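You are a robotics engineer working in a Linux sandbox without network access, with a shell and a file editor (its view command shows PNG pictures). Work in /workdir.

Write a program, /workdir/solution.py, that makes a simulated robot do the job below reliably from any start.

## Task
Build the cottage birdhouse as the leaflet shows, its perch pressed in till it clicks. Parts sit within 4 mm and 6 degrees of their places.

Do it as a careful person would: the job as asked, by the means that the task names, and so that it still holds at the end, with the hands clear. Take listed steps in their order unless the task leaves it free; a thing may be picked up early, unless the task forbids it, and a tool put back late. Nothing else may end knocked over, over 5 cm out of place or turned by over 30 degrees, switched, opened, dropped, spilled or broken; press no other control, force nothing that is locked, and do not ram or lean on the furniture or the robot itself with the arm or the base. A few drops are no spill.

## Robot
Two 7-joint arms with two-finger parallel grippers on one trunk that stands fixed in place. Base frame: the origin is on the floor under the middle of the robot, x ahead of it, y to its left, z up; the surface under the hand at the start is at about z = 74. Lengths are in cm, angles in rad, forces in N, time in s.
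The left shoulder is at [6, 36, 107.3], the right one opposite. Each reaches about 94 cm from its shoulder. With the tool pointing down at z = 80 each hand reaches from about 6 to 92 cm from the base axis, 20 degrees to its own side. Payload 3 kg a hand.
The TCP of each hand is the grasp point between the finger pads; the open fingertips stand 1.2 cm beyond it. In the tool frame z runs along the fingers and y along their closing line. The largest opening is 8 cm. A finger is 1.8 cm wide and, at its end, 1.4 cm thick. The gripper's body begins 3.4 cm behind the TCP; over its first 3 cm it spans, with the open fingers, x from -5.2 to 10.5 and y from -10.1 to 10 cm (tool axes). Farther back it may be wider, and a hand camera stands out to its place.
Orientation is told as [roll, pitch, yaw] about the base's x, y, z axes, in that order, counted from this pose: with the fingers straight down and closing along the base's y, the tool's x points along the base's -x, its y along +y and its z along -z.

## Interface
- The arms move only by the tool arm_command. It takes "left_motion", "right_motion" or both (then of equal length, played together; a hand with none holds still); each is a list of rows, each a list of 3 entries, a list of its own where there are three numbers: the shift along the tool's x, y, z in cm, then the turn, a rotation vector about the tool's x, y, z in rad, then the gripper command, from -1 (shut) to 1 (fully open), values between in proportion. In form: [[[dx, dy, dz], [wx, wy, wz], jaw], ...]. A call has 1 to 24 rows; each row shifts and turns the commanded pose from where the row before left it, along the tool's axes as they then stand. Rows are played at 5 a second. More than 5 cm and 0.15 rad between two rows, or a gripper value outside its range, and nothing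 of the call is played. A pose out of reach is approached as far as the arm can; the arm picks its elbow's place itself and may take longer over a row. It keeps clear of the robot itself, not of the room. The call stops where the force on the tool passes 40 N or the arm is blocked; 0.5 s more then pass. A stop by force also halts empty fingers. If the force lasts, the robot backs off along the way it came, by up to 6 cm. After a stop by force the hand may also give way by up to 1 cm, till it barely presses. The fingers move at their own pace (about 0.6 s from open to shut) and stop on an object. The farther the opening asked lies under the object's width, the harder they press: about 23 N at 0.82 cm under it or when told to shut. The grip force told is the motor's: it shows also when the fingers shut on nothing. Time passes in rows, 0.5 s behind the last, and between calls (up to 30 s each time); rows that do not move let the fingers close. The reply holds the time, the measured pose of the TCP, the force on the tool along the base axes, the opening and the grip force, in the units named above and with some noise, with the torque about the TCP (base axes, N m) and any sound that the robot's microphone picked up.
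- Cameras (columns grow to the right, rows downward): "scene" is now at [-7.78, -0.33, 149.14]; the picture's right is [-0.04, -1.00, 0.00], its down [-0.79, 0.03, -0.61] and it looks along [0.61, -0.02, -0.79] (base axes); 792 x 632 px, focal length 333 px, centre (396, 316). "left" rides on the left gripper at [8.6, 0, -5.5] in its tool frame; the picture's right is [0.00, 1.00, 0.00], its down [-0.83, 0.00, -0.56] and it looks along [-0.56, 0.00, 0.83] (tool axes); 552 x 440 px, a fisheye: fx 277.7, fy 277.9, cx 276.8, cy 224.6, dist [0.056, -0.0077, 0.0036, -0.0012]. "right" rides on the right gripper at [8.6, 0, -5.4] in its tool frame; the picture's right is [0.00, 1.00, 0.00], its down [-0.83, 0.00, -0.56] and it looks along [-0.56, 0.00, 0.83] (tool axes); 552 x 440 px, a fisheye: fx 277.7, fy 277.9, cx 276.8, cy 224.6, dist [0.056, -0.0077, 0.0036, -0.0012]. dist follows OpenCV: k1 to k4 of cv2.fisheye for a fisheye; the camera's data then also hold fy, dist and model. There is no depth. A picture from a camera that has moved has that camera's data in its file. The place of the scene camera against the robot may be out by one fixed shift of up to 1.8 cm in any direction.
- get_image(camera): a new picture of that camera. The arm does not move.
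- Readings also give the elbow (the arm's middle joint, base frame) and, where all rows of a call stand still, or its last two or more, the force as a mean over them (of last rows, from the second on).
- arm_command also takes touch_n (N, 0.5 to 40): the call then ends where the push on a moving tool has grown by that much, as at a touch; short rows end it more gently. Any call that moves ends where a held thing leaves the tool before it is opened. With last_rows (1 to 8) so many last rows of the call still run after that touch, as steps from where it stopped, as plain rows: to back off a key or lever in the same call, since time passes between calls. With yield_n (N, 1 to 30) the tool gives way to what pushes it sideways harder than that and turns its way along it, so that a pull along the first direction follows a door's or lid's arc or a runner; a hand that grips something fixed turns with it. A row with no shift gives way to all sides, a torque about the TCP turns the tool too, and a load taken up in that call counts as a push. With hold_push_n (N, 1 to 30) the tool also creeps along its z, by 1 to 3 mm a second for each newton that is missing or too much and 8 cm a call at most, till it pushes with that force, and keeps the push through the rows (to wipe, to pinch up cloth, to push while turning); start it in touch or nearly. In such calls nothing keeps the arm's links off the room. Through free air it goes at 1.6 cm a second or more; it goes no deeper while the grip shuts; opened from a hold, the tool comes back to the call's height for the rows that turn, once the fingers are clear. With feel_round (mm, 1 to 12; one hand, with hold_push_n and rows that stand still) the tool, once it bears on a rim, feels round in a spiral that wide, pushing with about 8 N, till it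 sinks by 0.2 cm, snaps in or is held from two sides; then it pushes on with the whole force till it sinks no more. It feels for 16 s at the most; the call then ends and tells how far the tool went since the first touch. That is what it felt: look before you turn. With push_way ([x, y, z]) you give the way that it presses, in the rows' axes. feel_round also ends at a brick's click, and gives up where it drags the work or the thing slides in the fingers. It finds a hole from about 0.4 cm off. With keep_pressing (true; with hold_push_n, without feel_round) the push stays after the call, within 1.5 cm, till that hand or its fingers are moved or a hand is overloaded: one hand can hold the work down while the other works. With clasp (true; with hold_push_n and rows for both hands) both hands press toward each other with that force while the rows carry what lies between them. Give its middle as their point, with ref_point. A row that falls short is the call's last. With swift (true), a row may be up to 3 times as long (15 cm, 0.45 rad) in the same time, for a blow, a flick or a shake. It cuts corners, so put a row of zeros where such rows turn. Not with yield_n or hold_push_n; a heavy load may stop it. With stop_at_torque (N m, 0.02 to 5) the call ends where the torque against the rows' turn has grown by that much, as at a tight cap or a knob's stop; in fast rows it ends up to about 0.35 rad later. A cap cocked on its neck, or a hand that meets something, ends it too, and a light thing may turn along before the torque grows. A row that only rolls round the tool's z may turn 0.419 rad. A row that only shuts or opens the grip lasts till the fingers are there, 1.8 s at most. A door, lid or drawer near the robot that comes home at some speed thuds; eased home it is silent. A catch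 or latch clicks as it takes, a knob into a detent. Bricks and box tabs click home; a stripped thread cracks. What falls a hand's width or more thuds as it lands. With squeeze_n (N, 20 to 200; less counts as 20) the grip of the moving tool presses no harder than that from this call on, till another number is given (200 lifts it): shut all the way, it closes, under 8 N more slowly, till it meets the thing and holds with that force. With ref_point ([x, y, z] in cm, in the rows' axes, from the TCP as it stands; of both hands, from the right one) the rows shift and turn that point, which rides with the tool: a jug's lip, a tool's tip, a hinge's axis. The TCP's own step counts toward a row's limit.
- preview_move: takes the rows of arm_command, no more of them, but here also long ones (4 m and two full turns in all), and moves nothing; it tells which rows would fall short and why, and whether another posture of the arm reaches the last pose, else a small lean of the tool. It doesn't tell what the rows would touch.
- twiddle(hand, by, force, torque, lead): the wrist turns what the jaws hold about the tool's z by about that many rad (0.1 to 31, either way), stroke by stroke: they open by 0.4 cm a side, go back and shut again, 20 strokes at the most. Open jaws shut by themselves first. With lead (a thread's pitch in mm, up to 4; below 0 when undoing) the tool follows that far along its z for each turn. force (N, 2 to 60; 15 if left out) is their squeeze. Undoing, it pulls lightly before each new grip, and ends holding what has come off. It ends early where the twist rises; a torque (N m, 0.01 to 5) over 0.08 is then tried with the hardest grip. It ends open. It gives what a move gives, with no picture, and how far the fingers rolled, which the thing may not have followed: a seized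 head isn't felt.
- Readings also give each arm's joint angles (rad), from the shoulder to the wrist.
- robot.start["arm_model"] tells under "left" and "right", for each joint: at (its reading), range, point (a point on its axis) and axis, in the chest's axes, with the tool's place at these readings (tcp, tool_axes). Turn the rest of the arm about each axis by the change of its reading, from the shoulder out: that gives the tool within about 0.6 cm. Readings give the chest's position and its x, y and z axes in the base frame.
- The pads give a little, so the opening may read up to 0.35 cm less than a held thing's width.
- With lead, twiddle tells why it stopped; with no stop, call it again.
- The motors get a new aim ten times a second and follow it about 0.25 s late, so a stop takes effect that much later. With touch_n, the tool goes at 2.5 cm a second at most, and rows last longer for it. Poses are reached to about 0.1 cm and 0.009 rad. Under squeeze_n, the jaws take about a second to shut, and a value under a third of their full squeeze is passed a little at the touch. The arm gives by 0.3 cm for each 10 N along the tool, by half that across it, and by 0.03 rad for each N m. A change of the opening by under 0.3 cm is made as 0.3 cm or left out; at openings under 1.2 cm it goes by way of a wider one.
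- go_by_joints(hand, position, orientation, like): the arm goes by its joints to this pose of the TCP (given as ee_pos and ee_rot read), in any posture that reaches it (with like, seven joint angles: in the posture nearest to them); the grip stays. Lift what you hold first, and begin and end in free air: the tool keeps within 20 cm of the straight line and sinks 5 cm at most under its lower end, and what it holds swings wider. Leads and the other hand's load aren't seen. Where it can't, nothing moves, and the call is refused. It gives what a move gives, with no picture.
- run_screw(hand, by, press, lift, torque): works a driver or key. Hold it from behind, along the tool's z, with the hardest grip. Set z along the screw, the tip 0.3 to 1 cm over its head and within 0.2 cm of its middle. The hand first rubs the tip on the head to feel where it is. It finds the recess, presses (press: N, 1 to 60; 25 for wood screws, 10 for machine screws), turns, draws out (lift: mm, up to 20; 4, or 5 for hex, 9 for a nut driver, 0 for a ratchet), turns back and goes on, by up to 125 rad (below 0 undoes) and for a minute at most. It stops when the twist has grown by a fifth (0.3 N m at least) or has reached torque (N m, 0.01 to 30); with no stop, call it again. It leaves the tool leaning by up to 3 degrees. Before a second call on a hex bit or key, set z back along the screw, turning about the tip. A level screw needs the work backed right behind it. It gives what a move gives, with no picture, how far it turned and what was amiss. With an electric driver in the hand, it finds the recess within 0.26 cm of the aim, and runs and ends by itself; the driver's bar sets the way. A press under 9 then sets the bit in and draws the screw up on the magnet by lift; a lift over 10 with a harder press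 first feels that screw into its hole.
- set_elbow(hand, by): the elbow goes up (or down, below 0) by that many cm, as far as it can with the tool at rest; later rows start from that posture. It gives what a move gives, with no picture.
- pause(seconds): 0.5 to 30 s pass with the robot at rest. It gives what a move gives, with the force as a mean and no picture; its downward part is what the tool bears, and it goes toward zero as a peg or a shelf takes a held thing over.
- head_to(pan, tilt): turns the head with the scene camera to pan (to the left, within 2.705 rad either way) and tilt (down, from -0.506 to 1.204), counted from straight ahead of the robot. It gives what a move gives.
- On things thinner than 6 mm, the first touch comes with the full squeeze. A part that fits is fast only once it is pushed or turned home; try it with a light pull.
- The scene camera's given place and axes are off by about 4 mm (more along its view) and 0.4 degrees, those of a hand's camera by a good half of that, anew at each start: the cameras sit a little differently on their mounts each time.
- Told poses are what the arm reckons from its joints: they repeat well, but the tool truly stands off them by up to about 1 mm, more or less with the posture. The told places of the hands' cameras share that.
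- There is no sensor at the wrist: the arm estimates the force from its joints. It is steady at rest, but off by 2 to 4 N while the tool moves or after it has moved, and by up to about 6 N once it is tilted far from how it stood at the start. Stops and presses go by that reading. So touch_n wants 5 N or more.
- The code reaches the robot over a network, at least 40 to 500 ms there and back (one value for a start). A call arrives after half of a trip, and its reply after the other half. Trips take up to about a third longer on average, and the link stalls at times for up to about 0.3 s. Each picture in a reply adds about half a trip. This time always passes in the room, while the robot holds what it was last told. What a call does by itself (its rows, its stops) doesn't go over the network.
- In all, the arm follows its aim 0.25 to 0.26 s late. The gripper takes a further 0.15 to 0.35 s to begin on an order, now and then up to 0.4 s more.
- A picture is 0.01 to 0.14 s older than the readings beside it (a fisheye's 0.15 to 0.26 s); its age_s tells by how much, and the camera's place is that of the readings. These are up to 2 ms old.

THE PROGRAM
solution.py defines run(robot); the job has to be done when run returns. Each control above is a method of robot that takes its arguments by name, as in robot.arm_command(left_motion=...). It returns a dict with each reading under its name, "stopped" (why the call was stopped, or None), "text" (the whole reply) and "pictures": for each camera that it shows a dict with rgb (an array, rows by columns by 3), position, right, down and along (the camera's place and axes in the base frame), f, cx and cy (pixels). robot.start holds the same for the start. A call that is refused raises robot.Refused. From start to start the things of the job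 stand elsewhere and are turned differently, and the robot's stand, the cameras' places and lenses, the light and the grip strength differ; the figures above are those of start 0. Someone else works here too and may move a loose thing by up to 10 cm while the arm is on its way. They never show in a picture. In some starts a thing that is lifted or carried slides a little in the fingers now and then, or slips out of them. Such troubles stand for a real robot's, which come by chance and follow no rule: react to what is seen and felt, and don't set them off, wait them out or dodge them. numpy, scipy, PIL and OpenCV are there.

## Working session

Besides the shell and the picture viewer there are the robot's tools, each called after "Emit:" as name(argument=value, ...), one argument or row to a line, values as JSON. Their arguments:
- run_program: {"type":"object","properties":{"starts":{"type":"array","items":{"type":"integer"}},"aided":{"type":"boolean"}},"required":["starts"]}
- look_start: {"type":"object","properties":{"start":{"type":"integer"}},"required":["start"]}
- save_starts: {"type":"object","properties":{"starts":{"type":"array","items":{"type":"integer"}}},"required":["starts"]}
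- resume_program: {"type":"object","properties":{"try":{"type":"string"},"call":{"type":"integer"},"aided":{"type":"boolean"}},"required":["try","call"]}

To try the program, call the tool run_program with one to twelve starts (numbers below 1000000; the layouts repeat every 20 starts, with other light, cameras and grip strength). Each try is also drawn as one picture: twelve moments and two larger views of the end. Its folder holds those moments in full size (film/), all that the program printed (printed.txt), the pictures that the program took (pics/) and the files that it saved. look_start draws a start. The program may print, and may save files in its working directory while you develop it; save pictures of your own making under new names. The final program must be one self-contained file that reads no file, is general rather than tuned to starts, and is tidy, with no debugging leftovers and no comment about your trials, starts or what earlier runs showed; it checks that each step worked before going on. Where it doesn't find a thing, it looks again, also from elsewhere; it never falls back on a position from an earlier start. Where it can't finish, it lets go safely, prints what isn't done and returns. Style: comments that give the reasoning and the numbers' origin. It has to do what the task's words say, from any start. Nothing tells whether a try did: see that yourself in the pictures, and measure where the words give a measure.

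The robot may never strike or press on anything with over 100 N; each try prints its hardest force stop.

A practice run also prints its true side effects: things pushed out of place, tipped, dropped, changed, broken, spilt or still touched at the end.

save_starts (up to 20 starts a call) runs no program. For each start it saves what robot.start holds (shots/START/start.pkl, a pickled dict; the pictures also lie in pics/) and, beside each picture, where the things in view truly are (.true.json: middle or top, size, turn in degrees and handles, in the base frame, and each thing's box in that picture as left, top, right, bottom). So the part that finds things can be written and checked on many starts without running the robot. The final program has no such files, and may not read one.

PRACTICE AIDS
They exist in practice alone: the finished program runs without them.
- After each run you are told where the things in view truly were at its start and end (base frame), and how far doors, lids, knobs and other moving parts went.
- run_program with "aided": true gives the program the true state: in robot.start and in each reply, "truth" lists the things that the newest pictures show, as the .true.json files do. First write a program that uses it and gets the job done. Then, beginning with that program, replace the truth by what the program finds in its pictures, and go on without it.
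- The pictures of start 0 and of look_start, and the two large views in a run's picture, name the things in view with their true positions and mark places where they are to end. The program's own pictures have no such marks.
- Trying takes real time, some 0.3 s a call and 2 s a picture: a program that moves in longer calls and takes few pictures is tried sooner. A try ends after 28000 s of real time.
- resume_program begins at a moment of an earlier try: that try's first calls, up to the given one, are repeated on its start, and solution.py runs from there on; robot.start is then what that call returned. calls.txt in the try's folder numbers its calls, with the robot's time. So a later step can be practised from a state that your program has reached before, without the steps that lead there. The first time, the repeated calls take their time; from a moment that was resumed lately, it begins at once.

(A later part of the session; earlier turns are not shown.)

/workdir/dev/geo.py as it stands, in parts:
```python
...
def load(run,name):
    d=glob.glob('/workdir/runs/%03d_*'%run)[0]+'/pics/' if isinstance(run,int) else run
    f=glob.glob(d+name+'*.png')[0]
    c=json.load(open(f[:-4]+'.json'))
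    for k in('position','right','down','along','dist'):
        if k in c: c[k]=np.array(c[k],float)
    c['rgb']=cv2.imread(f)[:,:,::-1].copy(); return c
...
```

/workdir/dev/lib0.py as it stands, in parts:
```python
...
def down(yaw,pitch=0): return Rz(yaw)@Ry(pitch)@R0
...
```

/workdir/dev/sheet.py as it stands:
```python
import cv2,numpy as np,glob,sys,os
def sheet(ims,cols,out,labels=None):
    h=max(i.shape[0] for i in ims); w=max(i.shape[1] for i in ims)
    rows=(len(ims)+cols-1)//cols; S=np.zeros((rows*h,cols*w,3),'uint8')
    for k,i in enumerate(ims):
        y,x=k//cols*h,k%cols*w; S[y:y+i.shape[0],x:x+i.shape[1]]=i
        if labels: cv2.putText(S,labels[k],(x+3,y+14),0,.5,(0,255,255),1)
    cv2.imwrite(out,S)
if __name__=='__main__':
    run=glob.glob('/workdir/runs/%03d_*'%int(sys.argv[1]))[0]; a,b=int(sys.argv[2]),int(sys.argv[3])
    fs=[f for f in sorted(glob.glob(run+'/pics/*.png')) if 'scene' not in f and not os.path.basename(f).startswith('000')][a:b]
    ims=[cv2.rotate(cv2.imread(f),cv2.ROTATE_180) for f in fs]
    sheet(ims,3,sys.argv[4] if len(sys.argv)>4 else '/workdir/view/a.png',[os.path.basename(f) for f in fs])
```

```bash
cd /workdir
mkdir -p src; cat > src/10_geom.py <<'E'
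"""Builds the cottage birdhouse in the order of its leaflet.

Every joint of the kit has about 0.5 mm of play a side, less than the arms and their cameras are good for as they
come. So each part is found by fitting a model of its edges to the hand cameras' pictures, is measured again in the
fingers together with its seat, and is then tried gently until it goes in.

Lengths are in cm, angles in rad, forces in N. Poses are 4 x 4 matrices in the robot's base frame.
"""
import itertools

import cv2
import numpy as np
from scipy.spatial import ConvexHull
from scipy.spatial.transform import Rotation

DEG = np.pi / 180
X, Y, Z = np.eye(3)
TABLE = 74.0                                 # height of the table's top, as the robot's description gives it


class Trouble(Exception):
    """A step did not work out; the message says how."""


# ---------------------------------------------------------------------------------------------------------- poses

def shift(x=0.0, y=0.0, z=0.0):
    T = np.eye(4)
    T[:3, 3] = x, y, z
    return T


def turn(axis, angle=1.0):
    T = np.eye(4)
    T[:3, :3] = cv2.Rodrigues(np.asarray(axis, float) * angle)[0]
    return T


def step(d):
    """The pose for six numbers: a shift and a rotation vector."""
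    T = turn(d[3:6])
    T[:3, 3] = d[:3]
    return T


def rotvec(T):
    return Rotation.from_matrix(T[:3, :3]).as_rotvec()


def inv(T):
    U = np.eye(4)
    U[:3, :3] = T[:3, :3].T
    U[:3, 3] = -U[:3, :3] @ T[:3, 3]
    return U


def carry(T, points):
    return np.asarray(points, float) @ T[:3, :3].T + T[:3, 3]


def flat(x, y, z, yaw=0.0):
    """The pose of something that stands level."""
    return shift(x, y, z) @ turn(Z, yaw)


def yaw_of(T):
    return np.arctan2(T[1, 0], T[0, 0])


def wrap(angle, period=2 * np.pi):
    return (angle + period / 2) % period - period / 2


def apart(A, B):
    """Distance and angle between two poses."""
    return np.linalg.norm(A[:3, 3] - B[:3, 3]), np.linalg.norm(rotvec(inv(A) @ B))


def raised(T, height):
    return shift(z=height) @ T


DOWN = np.diag([-1.0, 1.0, -1.0, 1.0])       # the tool's axes with the fingers down and closing along y


def tool_at(point, yaw, lean=0.0):
    """A tool pose. The camera trails the heading `yaw`; with a positive `lean` the wrist leans toward that heading,
    which lifts the camera and makes it look more steeply down."""
    return flat(*point, yaw) @ turn(Y, lean) @ DOWN


# --------------------------------------------------------------------------------------------------------- shapes

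def box(x0, x1, y0, y1, z0, z1):
    return np.array(list(itertools.product((x0, x1), (y0, y1), (z0, z1))), float)


def ring(radius, n=32):
    a = (np.arange(n) + 0.5) * 2 * np.pi / n
    return radius * np.column_stack([np.cos(a), np.sin(a)])


def rectangle(w, h):
    return np.array([[-w, -h], [w, -h], [w, h], [-w, h]]) / 2


def prism(outline, z0, z1):
    return np.array([[x, y, z] for x, y in outline for z in (z0, z1)], float)


def plate(outline, y0, y1):
    """An outline in x and z, drawn out along y."""
    return prism(outline, y0, y1)[:, [0, 2, 1]]


def ellipsoid(middle, radii, lean=0.0):
    rings = [[*(p * np.cos(a)), np.sin(a)] for a in np.linspace(-1.4, 1.4, 9) for p in ring(1.0, 20)]
    return carry(shift(*middle) @ turn(Y, lean), np.array(rings) * radii)


def along(a, b, spacing):
    """Points spread over a segment, clear of its ends, where edges round off in a picture."""
    n = max(1, int(round(np.linalg.norm(b - a) / spacing)))
    return a + (b - a) * ((np.arange(n) + 0.5) / n)[:, None]


class Solid:
    """A convex solid, given by its corners and kept as the planes that bound it."""

    def __init__(self, corners):
        self.hull = ConvexHull(corners)
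        self.corners = np.asarray(corners, float)
        planes = np.unique(self.hull.equations.round(6), axis=0)
        self.normals, self.offsets = planes[:, :3], planes[:, 3]

    def distance(self, points):
        """Signed distance; off an edge or corner it is too small, which errs on the safe side."""
        return (points @ self.normals.T + self.offsets).max(axis=1)

    def hides(self, eye, points, grow):
        """Which of the sight lines from `eye` to the points pass through the solid, grown by `grow`?"""
        start = self.normals @ eye + self.offsets - grow
        rate = (points - eye) @ self.normals.T
        rate[np.abs(rate) < 1e-9] = 1e-9
        t = -start / rate
        enters = np.where(rate < 0, t, 0.0).max(axis=1)
        leaves = np.where(rate > 0, t, 1.0).min(axis=1)
        return np.maximum(enters, 0.0) < np.minimum(leaves, 1.0)

    def edges(self):
        """Each edge as its two ends and the normals of the faces that meet there."""
        hull = self.hull
        for i, j in ((i, j) for i in range(len(hull.simplices)) for j in hull.neighbors[i] if i < j):
            n1, n2 = hull.equations[i, :3], hull.equations[j, :3]
            if n1 @ n2 < 0.9999:
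                a, b = np.intersect1d(hull.simplices[i], hull.simplices[j])
                yield self.corners[a], self.corners[b], n1, n2


class Shape:
    """A thing made of convex solids, with points on its edges for fitting it to pictures.

    `tone` names the picture channel in which it is brighter than what lies round it. Each of the `marks` is a loop
    drawn on a face: (pose of that face, outline, channel, +1 if the inside is the brighter, else -1).
    """

    def __init__(self, solids, tone=None, marks=(), spacing=0.25):
        self.solids = [Solid(s) for s in solids]
        self.corners = np.vstack(solids)
        self.middle = (self.corners.min(axis=0) + self.corners.max(axis=0)) / 2
        self.radius = np.linalg.norm(self.corners - self.middle, axis=1).max()
        self.tone = tone
        rows, tones = [], []
        for solid in self.solids if tone else ():
            for a, b, n1, n2 in solid.edges():
                points = along(a, b, spacing)
                for other in self.solids:
                    if other is not solid:   # where two solids join there is no edge to see
                        for nudge in (n1 - n2, n2 - n1):
                            points = points[other.distance(points + 0.02 * nudge) > 0]
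                rows += [[*p, *(b - a), *n1, *n2, 0] for p in points]
                tones += [tone] * len(points)
        for face, outline, channel, sign in marks:
            loop = carry(face, np.column_stack([outline, np.zeros(len(outline))]))
            for a, b in zip(loop, np.roll(loop, -1, axis=0)):
                points = along(a, b, spacing)
                rows += [[*p, *(b - a), *face[:3, 2], *np.cross(b - a, face[:3, 2]), sign] for p in points]
                tones += [channel] * len(points)
        rows = np.array(rows).reshape(-1, 13)
        self.points, self.face1, self.mark = rows[:, 0:3], rows[:, 6:9], rows[:, 12]
        self.tangent, self.face2 = (v / np.linalg.norm(v, axis=1, keepdims=True) for v in (rows[:, 3:6], rows[:, 9:12]))
        self.tones = np.array(tones)

    def distance(self, points):
        return np.min([s.distance(points) for s in self.solids], axis=0)

    def hides(self, eye, points, grow):
        return np.any([s.hides(eye, points, grow) for s in self.solids], axis=0)


def skin(solids, spacing):
    """Points all over the surface of convex solids, for asking how near they come to something else."""
    points = []
    for corners in solids:
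        for a, b, c in corners[ConvexHull(corners).simplices]:
            n = int(np.ceil(max(np.linalg.norm(e) for e in (b - a, c - a, c - b)) / spacing))
            points += [a + (b - a) * i / n + (c - a) * j / n for i in range(n + 1) for j in range(n + 1 - i)]
    points = np.array(points)
    kept = np.unique(np.round(points / (0.7 * spacing)), axis=0, return_index=True)[1]
    return np.vstack([points[kept], *solids])

E
cat > src/20_kit.py <<'E'

# -------------------------------------------------------------------------------------------------------- the kit
# All sizes were measured in close pictures of the parts.

FRONT = turn(X, 90 * DEG)                    # a face that looks along -y, with its outline in x and z
BACK = turn(Z, np.pi) @ FRONT
SLOPE = np.tan(40 * DEG)                     # pitch of the gables and the roof

# The base, about the middle of its top. Its front, with the cake and the fences, is toward -y.
BASE_THICK = 2.2
HOUSE = shift(0, 2.5, 0)                     # middle of the house and of the nest's hole
CAKE_HOLE = shift(0, -7.7, 0)
SOCKETS = [shift(x, y, 0) for y in (7.5, -2.5) for x in (5.5, -5.5)]
SLOTS = [shift(x, -8.3, 0) for x in (6.0, -6.0)]
BASE = Shape([box(-10, 10, -10.3, 10.3, -BASE_THICK, 0)], marks=[
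    (np.eye(4), rectangle(20, 20.6), 'G', 1), (HOUSE, ring(2.25, 48), 'G', -1), (CAKE_HOLE, ring(1.55, 36), 'G', -1),
    *[(T, rectangle(1.3, 1.3), 'G', -1) for T in SOCKETS], *[(T, rectangle(6.1, 0.7), 'G', -1) for T in SLOTS]])

# The cake and the plug, about the middle of their feet.
CAKE = Shape([prism(ring(1.5), 0, 3)], 'yellow')
PLUG = Shape([prism(ring(2.2), 0, 3)], marks=[(shift(z=3), ring(1.87), 'R', -1)])

# A post, about the middle of its shoulder: a core that runs on as the tenon, and four ribs with grooves between.
POST_TOP, TENON = 10.6, 1.2
POST = Shape([box(-0.6, 0.6, -0.6, 0.6, -TENON, POST_TOP)] +
             [box(0.35 * x, 1.1 * x, 0.35 * y, 1.1 * y, 0, POST_TOP) for x in (-1, 1) for y in (-1, 1)], 'white')

# The walls and the fences, about the middle of their feet, with their faces toward -y and +y.
GABLE_OUTLINE = [(-4.85, 0), (4.85, 0), (4.85, 16.2 - 4.85 * SLOPE), (0, 16.2), (-4.85, 16.2 - 4.85 * SLOPE)]
GABLE = Shape([plate(GABLE_OUTLINE, -0.3, 0.3)], 'blue')
WINDOW = Shape([box(-4.35, 4.35, -0.3, 0.3, 0, 11)], 'blue',
               [(side @ shift(0, 6.4, 0.3), rectangle(4.0, 4.0), 'R', 1) for side in (FRONT, BACK)])
BOSS = shift(0, -1.2, 5.6)                   # mouth of the perch's hole, in the boss on the entrance wall
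ENTRANCE = Shape([plate(GABLE_OUTLINE, -0.3, 0.3)], 'blue', [(FRONT @ shift(0, 9.6, 0.3), ring(2.2), 'R', 1)])
FENCE = Shape([plate([(x - 0.525, 0), (x + 0.525, 0), (x + 0.525, 5.2), (x, 5.7), (x - 0.525, 5.2)], -0.3, 0.3)
               for x in (-2.475, -0.825, 0.825, 2.475)] + [box(-3, 3, -0.3, 0.3, 0, 2.0)], 'white', spacing=0.2)

# The perch, about the middle of its shoulder, with the tenon toward +y. It is eight-sided.
PERCH_HALF = 0.6
PERCH = Shape([plate(ring(0.65, 8), -3.8, 0), plate(ring(0.35, 16), -0.1, 0.8)], 'R', spacing=0.15)

# The roof, about the hole in the top of its ridge, which runs along y.
ROOF_HIGH = 10.0
ROOF = Shape([box(-0.9, 0.9, -7.5, 7.5, -2.3, 0)] +
             [plate([(0, -2.9), (8.45 * s, -10), (8.8 * s, -9.55), (0, -2.15)], -7.5, 7.5) for s in (-1, 1)],
             marks=[(np.eye(4), rectangle(1.8, 15), 'G', 1), (np.eye(4), ring(0.35, 12), 'G', -1)])

# The finch, about the foot of its collar, with its head toward +x and its peg toward -z.
FINCH = Shape([ellipsoid((0, 0, 1.85), (1.78, 0.9, 1.22)), ellipsoid((1.35, 0, 3.35), (0.82, 0.82, 0.82)),
               ellipsoid((-2.05, 0, 2.65), (1.0, 0.45, 0.36)), prism(ring(0.7, 16), 0, 0.8),
               prism(ring(0.3, 12), -1.3, 0.1)], 'yellow', spacing=0.15)

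# The hand, in the tool's frame (z along the fingers): body, the box on one side, camera and its stalk, wrist.
HAND_SOLIDS = [np.vstack([box(-1.9, 1.9, -10.1, 10.1, -11.2, -3.4), box(-3.2, 3.2, -3.2, 3.2, -11.2, -9.0)]),
               box(-5.2, -2.5, -1.8, 1.8, -8.5, -4.8),
               plate([(7.4, -6.7), (9.7, -5.2), (11.4, -7.3), (9.2, -8.9)], -1.5, 1.5),
               plate([(2.5, -9.4), (8.5, -7.0), (8.5, -8.2), (2.5, -10.6)], -0.6, 0.6),
               prism(ring(5.0, 12), -26, -11.2)]


def finger_solids(opening):
    """Each finger is a straight end with the pad, and a root that slants outward."""
    solids = []
    for side in (-1, 1):
        end = box(-0.9, 0.9, 0, 1.4, -1.0, 1.0)
        root = np.vstack([box(-0.95, 0.95, 0.7, 1.5, -1.0, -0.9), box(-1.05, 1.05, 1.0, 2.65, -3.5, -3.0)])
        solids += [(s + [0, opening / 2, 0]) * [1, side, 1] for s in (end, root)]
    return solids

E
cat > src/30_vision.py <<'E'

# ------------------------------------------------------------------------------------------------------- pictures

class View:
    """One picture with its camera. `mount` corrects the camera's told place."""

    def __init__(self, picture, mount=None):
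        self.rgb = picture['rgb'].astype(np.float32)
        self.focal = np.array([picture['f'], picture.get('fy', picture['f'])])
        self.centre = np.array([picture['cx'], picture['cy']], float)
        self.dist = picture['dist'] if picture.get('model') == 'fisheye' else None
        self.told = shift(*picture['position'])
        self.told[:3, :3] = Rotation.from_matrix(np.column_stack([picture[k] for k in ('right', 'down', 'along')])
                                                 ).as_matrix()
        self.pose = self.told if mount is None else self.told @ mount
        self.screens = []                    # (shape, pose) of what rides with the camera and blocks its view
        self.channels = {}

    def pixels(self, points):
        """Where points, given in the camera's frame, fall in the picture."""
        xy, z = points[..., :2], points[..., 2:]
        if self.dist is None:
            return self.centre + self.focal * xy / np.maximum(z, 1e-3)
        r = np.linalg.norm(xy, axis=-1, keepdims=True) + 1e-9
        angle = np.minimum(np.arctan2(r, z), 1.5)
        return self.centre + self.focal * xy / r * angle * np.polyval([*self.dist[::-1], 1.0], angle ** 2)

    def project(self, points):
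        return self.pixels(carry(inv(self.pose), points))

    def shows(self, uv, margin=3):
        """Which pixels lie in the picture? A fisheye's corners are black beyond 1.07 rad from its axis."""
        size = np.array(self.rgb.shape[1::-1])
        inside = ((uv >= margin) & (uv < size - 1 - margin)).all(axis=-1)
        if self.dist is not None:
            inside &= np.linalg.norm((uv - self.centre) / self.focal, axis=-1) < 1.1
        return inside

    def channel(self, name):
        if name not in self.channels:
            r, g, b = np.moveaxis(self.rgb, -1, 0)
            mixes = {'R': r, 'G': g, 'white': b, 'blue': b - r, 'yellow': (r + g) / 2 - 0.6 * b}
            self.channels[name] = np.ascontiguousarray(mixes[name]) / self.rgb.mean()
        return self.channels[name]


def sample(image, uv):
    """The image's values at a two-dimensional array of pixel places."""
    uv = uv.astype(np.float32)
    return cv2.remap(image, uv[..., 0], uv[..., 1], cv2.INTER_CUBIC, borderMode=cv2.BORDER_REPLICATE)


class Sighting:
    """The edge points of a shape that a view should show, and where the picture has edges near them."""

    def __init__(self, view, shape, in_camera, screens, creases):
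        eye = inv(in_camera)[:3, 3]
        sight = eye - shape.points
        sight /= np.linalg.norm(sight, axis=1, keepdims=True)
        facing1, facing2 = (sight * shape.face1).sum(axis=1), (sight * shape.face2).sum(axis=1)
        is_mark = shape.mark != 0
        outline = (facing1 > 0) != (facing2 > 0)
        crease = (np.minimum(facing1, facing2) > 0.15) & ((shape.face1 * shape.face2).sum(axis=1) < 0.5)
        use = np.where(is_mark, facing1 > 0.2, outline | (crease & creases))
        use &= np.abs((sight * shape.tangent).sum(axis=1)) < 0.97
        uv = view.pixels(carry(in_camera, shape.points))
        use &= view.shows(uv) & (carry(in_camera, shape.points)[:, 2] > 1)
        k = np.flatnonzero(use)
        k = k[~shape.hides(eye, shape.points[k] + 0.03 * sight[k], -0.005)]
        for other, pose in screens:
            to_other = inv(pose) @ view.pose @ in_camera
            k = k[~other.hides(carry(to_other, eye), carry(to_other, shape.points[k]), 0.2)]
        self.view, self.points, self.tones = view, shape.points[k], shape.tones[k]
        ahead = view.pixels(carry(in_camera, self.points + 0.01 * shape.tangent[k])) - uv[k]
        ahead /= np.linalg.norm(ahead, axis=1, keepdims=True)
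        outward = np.where(is_mark[k, None], shape.face2[k], shape.face1[k] + shape.face2[k])
        outward = view.pixels(carry(in_camera, self.points + 0.01 * outward)) - uv[k]
        self.normal = ahead[:, ::-1] * [1, -1]
        self.normal *= np.where((self.normal * outward).sum(axis=1) < 0, -1, 1)[:, None]
        self.sign = np.where(is_mark, shape.mark, outline)[k]      # 0: either side may be the brighter
        self.uv = uv[k]

    def search(self, reach):
        """Takes for each point the best edge within `reach` pixels across it: strong, near and the right way round."""
        t = np.arange(-reach - 1.5, reach + 1.51, 0.5)
        line = self.uv[:, None] + t[:, None] * self.normal[:, None]
        beside = self.normal[:, None, ::-1] * [1, -1]
        profile = np.zeros(line.shape[:2])
        for tone in np.unique(self.tones):
            for signed in (True, False):
                k = (self.tones == tone) & ((self.sign != 0) == signed)
                if k.any():
                    image = self.view.channel(tone if signed else 'G')
                    profile[k] = np.mean([sample(image, line[k] + s * beside[k]) for s in (-1, 0, 1)], axis=0)
        drop = profile[:, :-4] - profile[:, 4:]
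        drop = np.where(self.sign[:, None] == 0, np.abs(drop), drop * self.sign[:, None])
        t, left, middle, right = t[3:-3], drop[:, :-2], drop[:, 1:-1], drop[:, 2:]
        merit = np.minimum(middle, 0.25) * np.exp(-0.5 * (t / reach) ** 2) * ((middle >= left) & (middle > right))
        rows, best = np.arange(len(merit)), merit.argmax(axis=1)
        left, middle, right = left[rows, best], middle[rows, best], right[rows, best]
        offset = t[best] + 0.25 * (right - left) / np.maximum(2 * middle - left - right, 1e-6)
        self.found = merit[rows, best] > 0.025                     # the grain makes steps of about 0.02
        self.weight = self.found * np.clip(middle / 0.15, 0, 1) * np.where(self.sign == 0, 0.5, 1.0)
        self.seen = self.uv + np.where(self.found, offset, 0.0)[:, None] * self.normal

    def misses(self, in_camera):
        return ((self.view.pixels(carry(in_camera, self.points)) - self.seen) * self.normal).sum(axis=1)


def align(subjects, place, spread, reaches=(8, 5, 3, 2, 2), creases=True):
    """Moves models till their edges lie on the pictures' edges.

    `subjects` lists (view, shape, screens); place(x) gives each shape's pose in its camera for the unknowns x, whose
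    likely sizes are `spread`. Returns x, the share of the edge points that the pictures bear out, and the sightings.
    """
    x, spread = np.zeros(len(spread)), np.asarray(spread, float)
    for reach in reaches:
        sightings = [Sighting(view, shape, T, screens, creases and reach <= 2)
                     for (view, shape, screens), T in zip(subjects, place(x))]
        if sum(len(s.points) for s in sightings) < 8:
            return x, 0.0, sightings
        for s in sightings:
            s.search(reach)
        weight = np.concatenate([s.weight for s in sightings])

        def misses(x):
            return np.concatenate([s.misses(T) for s, T in zip(sightings, place(x))])

        miss, start = misses(x), x.copy()
        J = np.column_stack([(misses(x + 1e-4 * e) - miss) / 1e-4 for e in np.eye(len(x))])
        for scale in (0.6, 0.4, 0.25, 0.2, 0.2):
            w = weight / (1 + ((miss + J @ (x - start)) / (scale * reach)) ** 2) ** 2
            # Neighbouring points share their errors, so each counts as if it were good to a whole pixel only.
            x = np.linalg.solve(J.T @ (w[:, None] * J) + np.diag(spread ** -2.0), J.T @ (w * (J @ start - miss)))
    found = np.concatenate([s.found for s in sightings])
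    return x, float(np.mean(found & (np.abs(misses(x)) < 1.0))), sightings

E
cat > dev/tools.py <<'E'
import sys,glob,pickle,json,os,time
sys.path.insert(0,'/workdir/dev')
from geo import load,rect
from sheet import sheet
for _f in sorted(glob.glob('/workdir/src/*.py')): exec(compile(open(_f).read(),_f,'exec'))
np.set_printoptions(precision=3,suppress=True,linewidth=160)
def draw(sightings,poses=None,k=3,pad=25,gain=1.2,rot=True):
    s0=sightings[0]; uv=np.vstack([s.uv for s in sightings])
    h,w=s0.view.rgb.shape[:2]
    if len(uv)==0: uv=np.array([[0,0],[w,h]])
    x0,y0=np.maximum(uv.min(0)-pad,0).astype(int); x1,y1=np.minimum(uv.max(0)+pad,[w,h]).astype(int)
    if k>20: k=k/max(x1-x0,y1-y0)
    im=np.clip(s0.view.rgb[y0:y1,x0:x1,::-1]*gain,0,255).astype('uint8'); im=cv2.resize(im,None,fx=k,fy=k,interpolation=cv2.INTER_CUBIC)
    for i,s in enumerate(sightings):
        p=s.uv if poses is None else s.view.pixels(carry(poses[i],s.points))
        if not hasattr(s,'seen'): continue
        m=((p-s.seen)*s.normal).sum(1)
        for q,f,e in zip(p,s.found,m):
            c=(0,255,0) if f and abs(e)<.5 else (0,200,255) if f and abs(e)<1 else (0,0,255)
            cv2.circle(im,tuple(np.round(((q-[x0,y0]+.5)*k-.5)*16).astype(int)),16,c,-1,cv2.LINE_AA,4)
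    return cv2.rotate(im,cv2.ROTATE_180) if rot and s0.view.dist is not None else im
E
cat > dev/t1.py <<'E'
from tools import *
pics=[load(5,n) for n in('005','007','010','012','015','017')]
for gamma in (1,2.2):
  views=[View(p) for p in pics]
  for v in views:
    v.rgb=255*(v.rgb/255)**gamma
    v.screens=[(Shape(finger_solids(8)+HAND_SOLIDS[:1]),v.told@inv(shift(8.6,0,-5.45)@np.array([[0,-.8268,-.5625,0],[1,0,0,0],[0,-.5625,.8268,0],[0,0,0,1]])))]
  B=flat(57.9,8.6,76.2,-93*DEG)
  t=time.time()
  pl=lambda x:[inv(v.told@step(x[6:]))@B@step(x[:6]) for v in views]
  x,sup,S=align([(v,BASE,v.screens) for v in views],pl,[.5,.5,.2,.002,.002,.03,.3,.3,.3,.006,.006,.006])
  print(x,sup,time.time()-t)
  P=pl(x)
  for v,s,T in zip(views,S,P):
    m=s.misses(T); ok=s.found&(abs(m)<1)
    y,su,S2=align([(v,BASE,v.screens)],lambda y:[T@step(y)],[.5,.5,.5,.02,.02,.03],(2,2))
    m2=S2[0].misses(T@step(y)); ok2=S2[0].found&(abs(m2)<1)
    print(len(m),'rms %.2f own %.2f'%(m[ok].std(),m2[ok2].std()),y[:3],y[3:]*1000)
    if v is views[3] or v is views[0]:
      s=S2[0]; d=np.linalg.norm(carry(T,s.points),axis=1)/278
      for nm,c,r in [('nest',(0,2.5),2.5),('cake',(0,-7.7),1.8),('s0',(5.5,7.5),1),('s1',(-5.5,7.5),1),('s2',(5.5,-2.5),1),('s3',(-5.5,-2.5),1),('slot',(6,-8.3),3.1),('slot',(-6,-8.3),3.1)]:
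        k=ok2&(np.linalg.norm(s.points[:,:2]-c,axis=1)<r)&((abs(s.points[:,1]+8.3)<.4)|(nm!='slot'))
        if k.sum()>5:
          Jx=[(s.misses(T@step(y)@shift(*e))-m2)[k]/.01 for e in np.eye(3)[:2]*.01]
          A=np.column_stack(Jx+[1/d[k]]); print('   ',nm,np.linalg.lstsq(A,-m2[k],rcond=None)[0],end='')
      print()
sheet([draw([s],[T],700) for s,T in list(zip(S,P))[:2]],2,'/workdir/view/a.png')
E
cd dev; python3 t1.py
```

```text
[ 0.175 -0.161  0.044  0.002  0.001 -0.001  0.066 -0.371 -0.041 -0.003 -0.004  0.004] 0.9202501954652071 0.1165163516998291
550 rms 0.29 own 0.24 [-0.01  -0.029 -0.03 ] [ 3.283 -1.958  1.099]
    nest [-0.003  0.003  0.021]    cake [-0.001  0.008  0.022]    s0 [-0.004  0.003 -0.035]    s1 [-0.009  0.005 -0.033]    s2 [-0.002  0.007 -0.042]    s3 [-0.001  0.006 -0.041]    slot [-0.005 -0.004 -0.027]    slot [-0.012 -0.007 -0.026]
552 rms 0.36 own 0.26 [0.016 0.005 0.016] [ 1.442  3.585 -2.966]
531 rms 0.38 own 0.27 [-0.001 -0.003  0.007] [2.608 0.53  3.226]
383 rms 0.41 own 0.36 [-0.014 -0.006 -0.09 ] [ 5.362 -2.566  0.249]
    nest [ 0.014 -0.019  0.021]    cake [0.001 0.004 0.022]    s2 [ 0.008 -0.009 -0.019]    s3 [ 0.008  0.003 -0.019]    slot [-0.005 -0.007 -0.026]    slot [-0.005 -0.007 -0.025]
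275 rms 0.40 own 0.24 [-0.103 -0.037 -0.012] [7.264 1.954 0.406]
267 rms 0.37 own 0.19 [0.068 0.012 0.036] [-5.479  0.842 -1.831]
[ 0.166 -0.17   0.063  0.001 -0.     0.     0.083 -0.339 -0.089 -0.001 -0.004  0.003] 0.9253614693239547 0.11694574356079102
550 rms 0.30 own 0.24 [-0.011 -0.024 -0.04 ] [ 2.558 -1.575  1.386]
    nest [0.    0.013 0.044]    cake [-0.001 -0.001  0.045]    s0 [ 0.004  0.008 -0.006]    s1 [-0.013  0.016 -0.003]    s2 [ 0.001  0.001 -0.006]    s3 [-0.002  0.021 -0.014]    slot [ 0.003 -0.007  0.007]    slot [-0.021 -0.009  0.008]
552 rms 0.33 own 0.24 [0.019 0.007 0.017] [ 2.033  2.784 -2.889]
531 rms 0.32 own 0.27 [ 0.    -0.005  0.011] [1.753 1.117 2.919]
384 rms 0.51 own 0.33 [-0.015  0.008 -0.068] [ 7.133 -0.834  0.157]
    nest [ 0.005 -0.021  0.031]    cake [-0.007  0.003  0.038]    s2 [ 0.001 -0.006 -0.002]    s3 [ 0.001 -0.    -0.004]    slot [-0.001 -0.007 -0.001]    slot [-0.013 -0.007  0.002]
275 rms 0.35 own 0.26 [-0.117 -0.021  0.01 ] [6.791 1.935 0.554]
267 rms 0.33 own 0.15 [0.044 0.002 0.016] [-4.244 -0.191 -2.632]
```

```bash
cd /workdir; python3 - <<'E'
s=open('src/30_vision.py').read()
s=s.replace("""        self.rgb = picture['rgb'].astype(np.float32)
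""","""        self.rgb = picture['rgb'].astype(np.float32)
        self.light = (self.rgb / self.rgb.mean()) ** 2.2           # only in linear light does blur leave edges in place
""")
s=s.replace("""            r, g, b = np.moveaxis(self.rgb, -1, 0)
            mixes = {'R': r, 'G': g, 'white': b, 'blue': b - r, 'yellow': (r + g) / 2 - 0.6 * b}
            self.channels[name] = np.ascontiguousarray(mixes[name]) / self.rgb.mean()
""","""            mixes = {'R': (1, 0, 0), 'G': (0, 1, 0), 'white': (0, 0, 1), 'blue': (-0.7, 0, 1), 'yellow': (0.5, 0.5, -0.4),
                     'red': (0.6, -1.2, 0), 'grey': (0.3, 0.4, 0.3)}
            self.channels[name] = self.light @ np.array(mixes[name], np.float32)
""")
s=s.replace("""        drop = profile[:, :-4] - profile[:, 4:]
""","""        # A step is judged as the eye and the grain see it, against the brightness round it.
        level = np.maximum(sample(self.view.channel('grey'), line).mean(axis=1, keepdims=True), 0.05)
        drop = (profile[:, :-4] - profile[:, 4:]) / (2.2 * level ** 0.55)
""")
s=s.replace("""        t = np.arange(-reach - 1.5""","""        if not len(self.points):
            self.found, self.weight, self.seen = np.zeros(0, bool), np.zeros(0), self.uv
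            return
        t = np.arange(-reach - 1.5""")
open('src/30_vision.py','w').write(s)
s=open('src/20_kit.py').read()
s=s.replace("ring(2.25, 48)","ring(2.29, 48)").replace("ring(1.55, 36)","ring(1.59, 36)")
open('src/20_kit.py','w').write(s)
E
cat > src/50_arm.py <<'E'

# ----------------------------------------------------------------------------------------------------------- arms

def heading(T):
    """The yaw of a tool pose in the sense of tool_at, read from its closing line."""
    return np.arctan2(-T[0, 1], T[1, 1])


def blend(A, B, s, winding=0):
    """The pose at the share s of the way from A to B. The heading and the rest of the turn change evenly, each for
    itself, so that a level thing stays level; `winding` adds whole turns to go round the other way."""
    a, b = heading(A), heading(B)
    first, last = turn(Z, -a) @ A, turn(Z, -b) @ B
    T = turn(Z, a + s * (wrap(b - a) + 2 * np.pi * winding)) @ first @ turn(rotvec(inv(first) @ last), s)
    T[:3, 3] = A[:3, 3] + s * (B[:3, 3] - A[:3, 3])
    return T


class Kinematics:
    """An arm's model, to know beforehand whether a pose is within its reach and its joints' ranges."""

    def __init__(self, model, chest):
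        self.at, self.range = np.array(model['at']), np.array(model['range'])
        self.points = carry(chest, model['point'])
        self.axes = np.array(model['axis']) @ chest[:3, :3].T
        self.axes /= np.linalg.norm(self.axes, axis=1, keepdims=True)
        self.tool = shift(*model['tcp'])
        self.tool[:3, :3] = Rotation.from_matrix(np.array(model['tool_axes']).T).as_matrix()
        self.tool = chest @ self.tool
        self.shoulder = self.points[0]

    def forward(self, q):
        """The tool's pose, and a point on each joint's axis and that axis."""
        T, points, axes = np.eye(4), [], []
        for point, axis, angle in zip(self.points, self.axes, q - self.at):
            points.append(T[:3, :3] @ point + T[:3, 3])
            axes.append(T[:3, :3] @ axis)
            U = turn(axis, angle)
            U[:3, 3] = point - U[:3, :3] @ point
            T = T @ U
        return T @ self.tool, np.array(points), np.array(axes)

    def solve(self, T, q):
        """The joint angles next to q that reach T with the elbow kept up, as the robot likes it; None if none do."""
        weights = np.array([1, 1, 1, 30, 30, 30.0])                # a radian counts as much as 30 cm
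        for _ in range(25):
            U, points, axes = self.forward(q)
            error = weights * np.r_[T[:3, 3] - U[:3, 3], cv2.Rodrigues(T[:3, :3] @ U[:3, :3].T)[0].ravel()]
            if np.linalg.norm(error) < 0.05:
                return q
            J = weights[:, None] * np.vstack([np.cross(axes, U[:3, 3] - points).T, axes.T])
            inverse = J.T @ np.linalg.inv(J @ J.T + np.eye(6))
            dq = inverse @ error - (np.eye(7) - inverse @ J)[:, 2] * q[2] * min(0.5, 0.05 * np.linalg.norm(error))
            q = np.clip(q + dq * min(1.0, 0.4 / np.abs(dq).max()), *self.range.T)
        return None

    def slack(self, q):
        """How far the joints are from their stops. An elbow under 0.65 rad is as good as stretched out."""
        return -1.0 if q is None else min((q - self.range[:, 0]).min(), (self.range[:, 1] - q).min(), q[3] - 0.65)

    def follow(self, A, B, q, winding):
        """The joint angles after the way from A to B, and the least slack on it."""
        n = 1 + int(max(apart(A, B)[0] / 10, (apart(A, B)[1] + 6.3 * abs(winding)) / 0.35))
        least = np.inf
        for k in range(1, n + 1):
            q = self.solve(blend(A, B, k / n, winding), q)
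            least = min(least, self.slack(q))
            if q is None:
                break
        return q, least

    def way(self, A, B, q):
        """The better way round from A to B: (winding, joint angles at its end, least slack)."""
        best = (0, *self.follow(A, B, q, 0))
        if best[2] < 0.1:
            winding = -1 if wrap(heading(B) - heading(A)) > 0 else 1
            best = max(best, (winding, *self.follow(A, B, q, winding)), key=lambda w: w[2])
        return best


class Arm:
    """One arm with its hand. `aim` mirrors the commanded pose, from which the robot counts each row."""

    def __init__(self, robot, side):
        self.robot, self.side, self.reply = robot, side, robot.start
        chest = shift(*robot.start['chest position'])
        chest[:3, :3] = np.array(robot.start['chest axes']).T
        self.model = Kinematics(robot.start['arm_model'][side], chest)
        self.aim, self.jaw = self.pose, 1.0
        self.told_mount = inv(self.pose) @ View(robot.start['pictures'][side]).told
        self.mount = np.eye(4)               # correction of the camera's told place, found on the base
        self.settled = True

    def reading(self, name):
        return np.array(self.reply[f'{self.side}_{name}'], float)

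    @property
    def pose(self):
        T = shift(*self.reading('ee_pos'))
        T[:3, :3] = Rotation.from_euler('xyz', self.reading('ee_rot')).as_matrix() @ DOWN[:3, :3]
        return T

    @property
    def joints(self):
        return self.reading('joint angles')

    @property
    def force(self):
        return self.reading('force')

    @property
    def opening(self):
        return float(self.reading('grip_width'))

    def play(self, poses, **options):
        """Sends one row for each pose. Returns why the call was stopped, or None."""
        rows, line = [], [self.aim]
        for T in poses:
            d = inv(line[-1]) @ T
            d = np.r_[d[:3, 3].round(2), rotvec(d).round(4)]       # the robot takes shifts in steps of 0.01 cm
            rows.append([d[:3].tolist(), d[3:].tolist(), self.jaw])
            line.append(line[-1] @ step(d))
        self.reply = self.robot.arm_command(**{f'{self.side}_motion': rows}, **options)
        self.aim = self.pose if self.reply['stopped'] else line[-1]
        self.settled = False
        return self.reply['stopped']

    def glide(self, T, speed=3.5, winding=0, **options):
        """Goes straight to T at `speed` cm a row at most, easing in and out. Returns why it was stopped, or None."""
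        A = self.aim
        distance, angle = apart(A, T)
        rows = max(distance / speed, (angle + 2 * np.pi * abs(winding)) / (0.035 * speed))
        calls = max(1, int(np.ceil(rows / 19)))
        n = int(np.ceil(rows / calls))
        pace = np.array([0.3, 0.7] + [1.0] * (n - 2) + [0.6, 0.3, 0.1] if n >= 2 else [0.5, 0.5])
        for call in range(calls):
            shares = (call + np.cumsum(pace) / pace.sum()) / calls
            stopped = self.play([blend(A, T, s, winding) for s in shares], **options)
            if stopped:
                return stopped
        return None

    def go(self, T, speed=3.5):
        """A move through free air, which has to arrive."""
        winding = self.model.way(self.aim, T, self.joints)[0] if apart(self.aim, T)[1] > 0.2 else 0
        stopped = self.glide(T, speed, winding)
        distance, angle = apart(self.pose, T)
        if stopped or distance > 0.6 or angle > 0.05:
            self.aim = self.pose
            raise Trouble(f'the {self.side} hand fell {distance:.1f} cm, {angle:.2f} rad short of its aim: {stopped}')

    def grip(self, opening):
        """Sets the jaws to an opening in cm; 0 shuts them with their full force."""
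        self.jaw = float(np.clip(opening / 4 - 1, -1, 1))
        self.play([self.aim])

    def look(self):
        if not self.settled:                 # the picture is up to 0.26 s old, so the arm has to have rested that long
            self.reply = self.robot.pause(seconds=0.5)
            self.settled = True
        view = View(self.robot.get_image(camera=self.side)['pictures'][self.side], self.mount)
        view.tool = view.told @ inv(self.told_mount)
        view.screens = [(Shape(finger_solids(self.opening) + HAND_SOLIDS[:1]), view.tool)]
        return view

    def eye_on(self, point, distance, yaw, lean):
        """The tool pose from which the camera has `point` in the middle of its picture."""
        T = tool_at((0, 0, 0), yaw, lean)
        return shift(*(point - carry(T @ self.told_mount, (0, 0, distance)))) @ T

E
cat > dev/hook.py <<'E'

# ---- development hook: records every view for replay
import pickle as _pk
_LOG = []
_look0 = Arm.look
def _look(self):
    real = self.robot.get_image
    got = {}
    class _R:
        def __getattr__(s, k): return getattr(rob, k)
        def get_image(s, **k):
            got['r'] = real(**k); return got['r']
    rob = self.robot; self.robot = _R()
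    try: v = _look0(self)
    finally: self.robot = rob
    v.n = len(_LOG); v.truth = got['r'].get('truth')
    _LOG.append(dict(side=self.side, pic=got['r']['pictures'][self.side], opening=self.opening, mount=self.mount, told_mount=self.told_mount, truth=v.truth, aim=self.aim, pose=self.pose, q=self.joints, clock=self.reply['clock']))
    return v
Arm.look = _look
def _save():
    out = [dict(l, pic={k: v for k, v in l['pic'].items() if k != 'rgb'}) for l in _LOG]
    _pk.dump(out, open('views.pkl', 'wb'))
np.set_printoptions(precision=3, suppress=True, linewidth=160)
E
cat >> dev/tools.py <<'E'
def rundir(run): return glob.glob('/workdir/runs/%03d_*'%run)[0]
def views(run,mounts=None):
    d=rundir(run); L=pickle.load(open(glob.glob(d+'/**/views.pkl',recursive=True)[0],'rb'))
    fs=[f for f in sorted(glob.glob(d+'/pics/*.png')) if 'scene' not in f and not os.path.basename(f).startswith('000')]
    fs.sort(key=lambda f:int(os.path.basename(f).split('_')[0])); fs=fs[len(fs)-len(L):] if len(fs)>len(L) else fs
    out=[]
    for l,f in zip(L,fs):
        v=View(dict(l['pic'],rgb=cv2.imread(f)[:,:,::-1]),l['mount'] if mounts is None else mounts[l['side']])
        v.tool=v.told@inv(l['told_mount']); v.screens=[(Shape(finger_solids(l['opening'])+HAND_SOLIDS[:1]),v.tool)]
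        v.log=l; v.file=f; v.side=l['side']; out.append(v)
    return out
E
cat > dev/e1.py <<'E'
def run(robot):
    L,R=Arm(robot,'left'),Arm(robot,'right')
    B=flat(57.9,8.6,76.2,-93*DEG); c=B[:3,3]
    park={'left':tool_at((35,55,112),0),'right':tool_at((35,-55,112),0)}
    L.go(park['left']); R.go(park['right'])
    print(robot.preview_move(right_motion=[[[0,0,5],[0,0,3.0],1],[[-80,0,0],[0,0,0],1]]))
    for A in (R,L):
        s=1 if A is R else -1
        for yaw,lean,d in ((0,0,30),(0,0,17),(0,25,22),(60,15,22),(120,15,22),(180,0,22),(-60,15,22),(-90,-10,22)):
            try: A.go(A.eye_on(c+[-2,0,0],d+(6 if lean<10 else 0),s*yaw*DEG,lean*DEG))
            except Trouble as e: print(e)
            A.look()
        A.go(tool_at((55,8,100),0))
        if A is R: A.go(park['right'])
    A=L; T=tool_at((55,8,88),0); A.go(T)
    def rep(tag): print(tag,(A.pose-A.aim)[:3,3].round(2),rotvec(A.pose@inv(A.aim)).round(3),end=' | ')
    for tag,d,n in (('same',(0,0,0),2),('x',(.02,0,0),2),('y',(0,.02,0),2),('xs',(.02,0,0),6),('ys',(0,.02,0),6)):
        print(tag)
        for i in range(8):
            T=shift(*d)@T
            A.play([raised(T,.6)]+[raised(T,.6*(1-k/n)) for k in range(1,n+1)]); print((A.pose-A.aim)[:3,3].round(2),end='')
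            if tag in('x','y') and i<6: A.look(); print((A.pose-A.aim)[:3,3].round(2),end=' |')
        print()
    # finger length
    A.go(tool_at((40,10,80),0)); A.grip(0); A.go(tool_at((40,10,75.8),0))
    for z in np.arange(75.5,74.6,-.1):
        A.play([tool_at((40,10,z),0)]); print('%.1f'%z,A.pose[2,3],A.force[2],end=' | ')
    A.go(tool_at((40,10,100),0))
    _save()
E
cat > build.sh <<'E'
#!/bin/bash
# build.sh            -> clean solution.py;  build.sh FILE... -> solution.py with dev hook and extra files
cd /workdir; if [ $# -eq 0 ]; then cat src/*.py > solution.py; else cat src/*.py dev/hook.py "$@" > solution.py; fi
python3 -m py_compile solution.py && echo built; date
E
chmod +x build.sh; ./build.sh dev/e1.py
```

```text
built
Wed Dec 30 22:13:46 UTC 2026
```

Emit:
run_program(
  starts=[6],
  aided=true,
)

```text
start 6: the program ran to its end; ended at 222 s after 140 calls; force stops 0; side effects: none; picture: runs/009_start6/film.png
truly, at the start (base frame, cm): birdhouse base middle [57.9, 8.6, 75.1], turned -93.0 degrees; nest plug middle [53.3, -47.2, 75.5], turned -28.0 degrees; seed cake middle [43.9, -45.5, 75.5], turned -138.0 degrees; corner post middle [50.7, 44.5, 80.8], turned -83.0 degrees; corner post middle [56.4, 45.3, 80.8], turned -83.0 degrees; corner post middle [62.2, 46.0, 80.8], turned -83.0 degrees; corner post middle [67.9, 46.7, 80.8], turned -83.0 degrees; window wall middle [56.8, 31.2, 80.3], turned -89.0 degrees; window wall middle [62.8, 31.4, 80.3], turned -89.0 degrees; entrance wall middle [68.4, 31.5, 82.9], turned -89.0 degrees; gable wall middle [74.6, 31.6, 82.9], turned -89.0 degrees; picket fence middle [44.0, -19.2, 77.4], turned -91.0 degrees; picket fence middle [49.2, -19.2, 77.4], turned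 -91.0 degrees; birdhouse roof middle [72.2, -17.8, 79.0], turned -109.0 degrees; carved finch middle [53.6, -28.5, 74.9], turned 58.0 degrees; perch middle [53.2, -5.2, 74.6], turned -65.0 degrees
truly, at the end (base frame, cm): birdhouse base middle [57.9, 8.6, 75.1], turned -93.0 degrees; nest plug middle [53.3, -47.2, 75.5], turned -28.0 degrees; seed cake middle [43.9, -45.5, 75.5], turned -138.0 degrees; corner post middle [50.7, 44.5, 80.8], turned -83.0 degrees; corner post middle [56.4, 45.3, 80.8], turned -83.0 degrees; corner post middle [62.2, 46.0, 80.8], turned -83.0 degrees; corner post middle [67.9, 46.7, 80.8], turned -83.0 degrees; window wall middle [56.8, 31.2, 80.3], turned -89.0 degrees; window wall middle [62.8, 31.4, 80.3], turned -89.0 degrees; entrance wall middle [68.4, 31.5, 82.9], turned -89.0 degrees; gable wall middle [74.6, 31.6, 82.9], turned -89.0 degrees; picket fence middle [44.0, -19.2, 77.4], turned -91.0 degrees; picket fence middle [49.2, -19.2, 77.4], turned -91.0 degrees; birdhouse roof middle [72.2, -17.8, 79.0], turned -109.0 degrees; carved finch middle [53.6, -28.5, 74.9], turned 58.0 degrees; perch middle [53.2, -5.2, 74.6], turned -65.0 degrees
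2.2, 11.8], 'yaw': -83.0, 'tilt': 0, 'foot_top_z': [74.9, 86.7]}, {'name': 'window wall', 'centre': [56.8, 31.2, 80.3], 'size': [8.7, 11.0, 0.6], 'yaw': -89.0, 'tilt': 90, 'foot_top_z': [74.8, 85.8]}, {'name': 'window wall', 'centre': [62.8, 31.4, 80.3], 'size': [8.7, 11.0, 0.6], 'yaw': -89.0, 'tilt': 90, 'foot_top_z': [74.8, 85.8]}, {'name': 'entrance wall', 'centre': [68.4, 31.5, 82.9], 'size': [9.7, 16.2, 1.5], 'yaw': -89.0, 'tilt': 90, 'foot_top_z': [74.8, 91.0]}, {'name': 'gable wall', 'centre': [74.6, 31.6, 82.9], 'size': [9.7, 16.2, 0.6], 'yaw': -89.0, 'tilt': 92, 'foot_top_z': [74.8, 91.0]}, {'name': 'picket fence', 'centre': [44.0, -19.2, 77.4], 'size': [6.0, 0.6, 5.7], 'yaw': -91.0, 'tilt': 0, 'foot_top_z': [74.6, 80.3]}, {'name': 'picket fence', 'centre': [49.2, -19.2, 77.4], 'size': [6.0, 0.6, 5.7], 'yaw': -91.0, 'tilt': 0, 'foot_top_z': [74.6, 80.3]}, {'name': 'birdhouse roof', 'centre': [72.2, -17.8, 79.0], 'size': [17.6, 15.0, 10.0], 'yaw': -109.0, 'tilt': 0, 'foot_top_z': [74.0, 84.0]}, {'name': 'carved finch', 'centre': [53.6, -28.5, 74.9], 'size': [4.8, 1.8, 5.4], 'yaw': 58.0, 'tilt': 90, 'foot_top_z': [74.0, 75.8]}, {'name': 'perch', 'centre': [53.2, -5.2, 74.6], 'size': [1.3, 1.3, 4.6], 'yaw': -65.0, 'tilt': 90, 'foot_top_z': [74.0, 75.3]}], 'pictures': {}}
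same
[ 0.05  0.01 -0.03][ 0.   -0.01  0.04][-0.02 -0.01 -0.01][-0.03  0.   -0.  ][-0.05 -0.01  0.06][ 0.04 -0.02  0.05][ 0.02 -0.02  0.02][ 0.01 -0.02 -0.  ]
x
[-0.02 -0.02  0.05][-0.02 -0.03  0.06] |[-0.02  0.04  0.03][-0.04  0.02  0.03] |[ 0.01  0.03 -0.02][ 0.02  0.03 -0.  ] |[-0.01 -0.02  0.03][-0.01 -0.02  0.02] |[-0.04 -0.01 -0.04][-0.04  0.   -0.02] |[ 0.02 -0.01  0.02][ 0.02 -0.01  0.04] |[ 0.   -0.02  0.04][-0.04 -0.02 -0.02]
y
[-0.04 -0.05  0.06][-0.04 -0.05  0.07] |[0.04 0.02 0.05][ 0.   -0.02  0.03] |[-0.02  0.01 -0.  ][-0.01  0.    0.01] |[-0.01 -0.02 -0.01][-0.01 -0.03 -0.  ] |[-0.02 -0.04  0.06][-0.04 -0.04  0.04] |[-0.04  0.02  0.02][-0.05  0.    0.03] |[-0.05 -0.02 -0.01][-0.02 -0.05  0.03]
xs
[-0.05 -0.02  0.01][-0.03 -0.01  0.02][-0.05 -0.01  0.04][ 0.03 -0.02  0.04][-0.02 -0.02  0.02][-0.03 -0.03  0.03][-0.05 -0.03  0.06][ 0.   -0.01  0.05]
ys
[ 0.   -0.05  0.05][-0.03 -0.01  0.05][-0.04 -0.04  0.04][-0.06 -0.03  0.04][-0.04  0.    0.04][-0.04 -0.02  0.03][-0.01  0.02  0.02][ 0.03 -0.01 -0.02]
75.5 75.5 0.7 | 75.4 75.41 0.0 | 75.3 75.29 0.0 | 75.2 75.19 -0.1 | 75.1 75.18 2.3 | 75.0 75.18 7.1 | 74.9 75.18 8.2 | 74.8 75.18 11.4 | 74.7 75.18 14.0 | 74.6 75.18 17.3 |
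```

```bash
cd /workdir; ls runs/009*; head -c 2500 runs/009*/printed.txt
```

```text
calls.txt
film
film.png
pics
printed.txt
solution.py
views.pkl
{'stopped': None, 'text': 'every row is in reach', 'every row is in reach': '', 'truth': [{'name': 'birdhouse base', 'centre': [57.9, 8.6, 75.1], 'size': [20.0, 20.6, 2.2], 'yaw': -93.0, 'tilt': 0, 'foot_top_z': [74.0, 76.2]}, {'name': 'nest plug', 'centre': [53.3, -47.2, 75.5], 'size': [4.4, 4.4, 3.0], 'yaw': -28.0, 'tilt': 0, 'foot_top_z': [74.0, 77.0]}, {'name': 'seed cake', 'centre': [43.9, -45.5, 75.5], 'size': [3.0, 3.0, 3.0], 'yaw': -138.0, 'tilt': 0, 'foot_top_z': [74.0, 77.0]}, {'name': 'corner post', 'centre': [50.7, 44.5, 80.8], 'size': [2.2, 2.2, 11.8], 'yaw': -83.0, 'tilt': 0, 'foot_top_z': [74.9, 86.7]}, {'name': 'corner post', 'centre': [56.4, 45.3, 80.8], 'size': [2.2, 2.2, 11.8], 'yaw': -83.0, 'tilt': 0, 'foot_top_z': [74.9, 86.7]}, {'name': 'corner post', 'centre': [62.2, 46.0, 80.8], 'size': [2.2, 2.2, 11.8], 'yaw': -83.0, 'tilt': 0, 'foot_top_z': [74.9, 86.7]}, {'name': 'corner post', 'centre': [67.9, 46.7, 80.8], 'size': [2.2, 2.2, 11.8], 'yaw': -83.0, 'tilt': 0, 'foot_top_z': [74.9, 86.7]}, {'name': 'window wall', 'centre': [56.8, 31.2, 80.3], 'size': [8.7, 11.0, 0.6], 'yaw': -89.0, 'tilt': 90, 'foot_top_z': [74.8, 85.8]}, {'name': 'window wall', 'centre': [62.8, 31.4, 80.3], 'size': [8.7, 11.0, 0.6], 'yaw': -89.0, 'tilt': 90, 'foot_top_z': [74.8, 85.8]}, {'name': 'entrance wall', 'centre': [68.4, 31.5, 82.9], 'size': [9.7, 16.2, 1.5], 'yaw': -89.0, 'tilt': 90, 'foot_top_z': [74.8, 91.0]}, {'name': 'gable wall', 'centre': [74.6, 31.6, 82.9], 'size': [9.7, 16.2, 0.6], 'yaw': -89.0, 'tilt': 92, 'foot_top_z': [74.8, 91.0]}, {'name': 'picket fence', 'centre': [44.0, -19.2, 77.4], 'size': [6.0, 0.6, 5.7],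 'yaw': -91.0, 'tilt': 0, 'foot_top_z': [74.6, 80.3]}, {'name': 'picket fence', 'centre': [49.2, -19.2, 77.4], 'size': [6.0, 0.6, 5.7], 'yaw': -91.0, 'tilt': 0, 'foot_top_z': [74.6, 80.3]}, {'name': 'birdhouse roof', 'centre': [72.2, -17.8, 79.0], 'size': [17.6, 15.0, 10.0], 'yaw': -109.0, 'tilt': 0, 'foot_top_z': [74.0, 84.0]}, {'name': 'carved finch', 'centre': [53.6, -28.5, 74.9], 'size': [4.8, 1.8, 5.4], 'yaw': 58.0, 'tilt': 90, 'foot_top_z': [74.0, 75.8]}, {'name': 'perch', 'centre': [53.2, -5.2, 74.6], 'size': [1.3, 1.3, 4.6], 'yaw': -65.0, 'tilt': 90, 'foot_top_z': [74.0, 75.3]}], 'pictures': {}}
same
[ 0.05  0.01 -0.03][ 0.   -0.01  0.04][-0.02 -0.01 -0.01][-0.03  0.   -0.  ][-0.05 -0.01  0.06][ 0.04 -0.02  0.05][ 0.02 -0.02  0.02][ 0.01 -0.02 -0.  ]
x
[-0.02 -0.02  0.05][-0.02 -0.03  0.06] |[-0.02  0.04  0.03][-0.04  0.02  0.03] |
```

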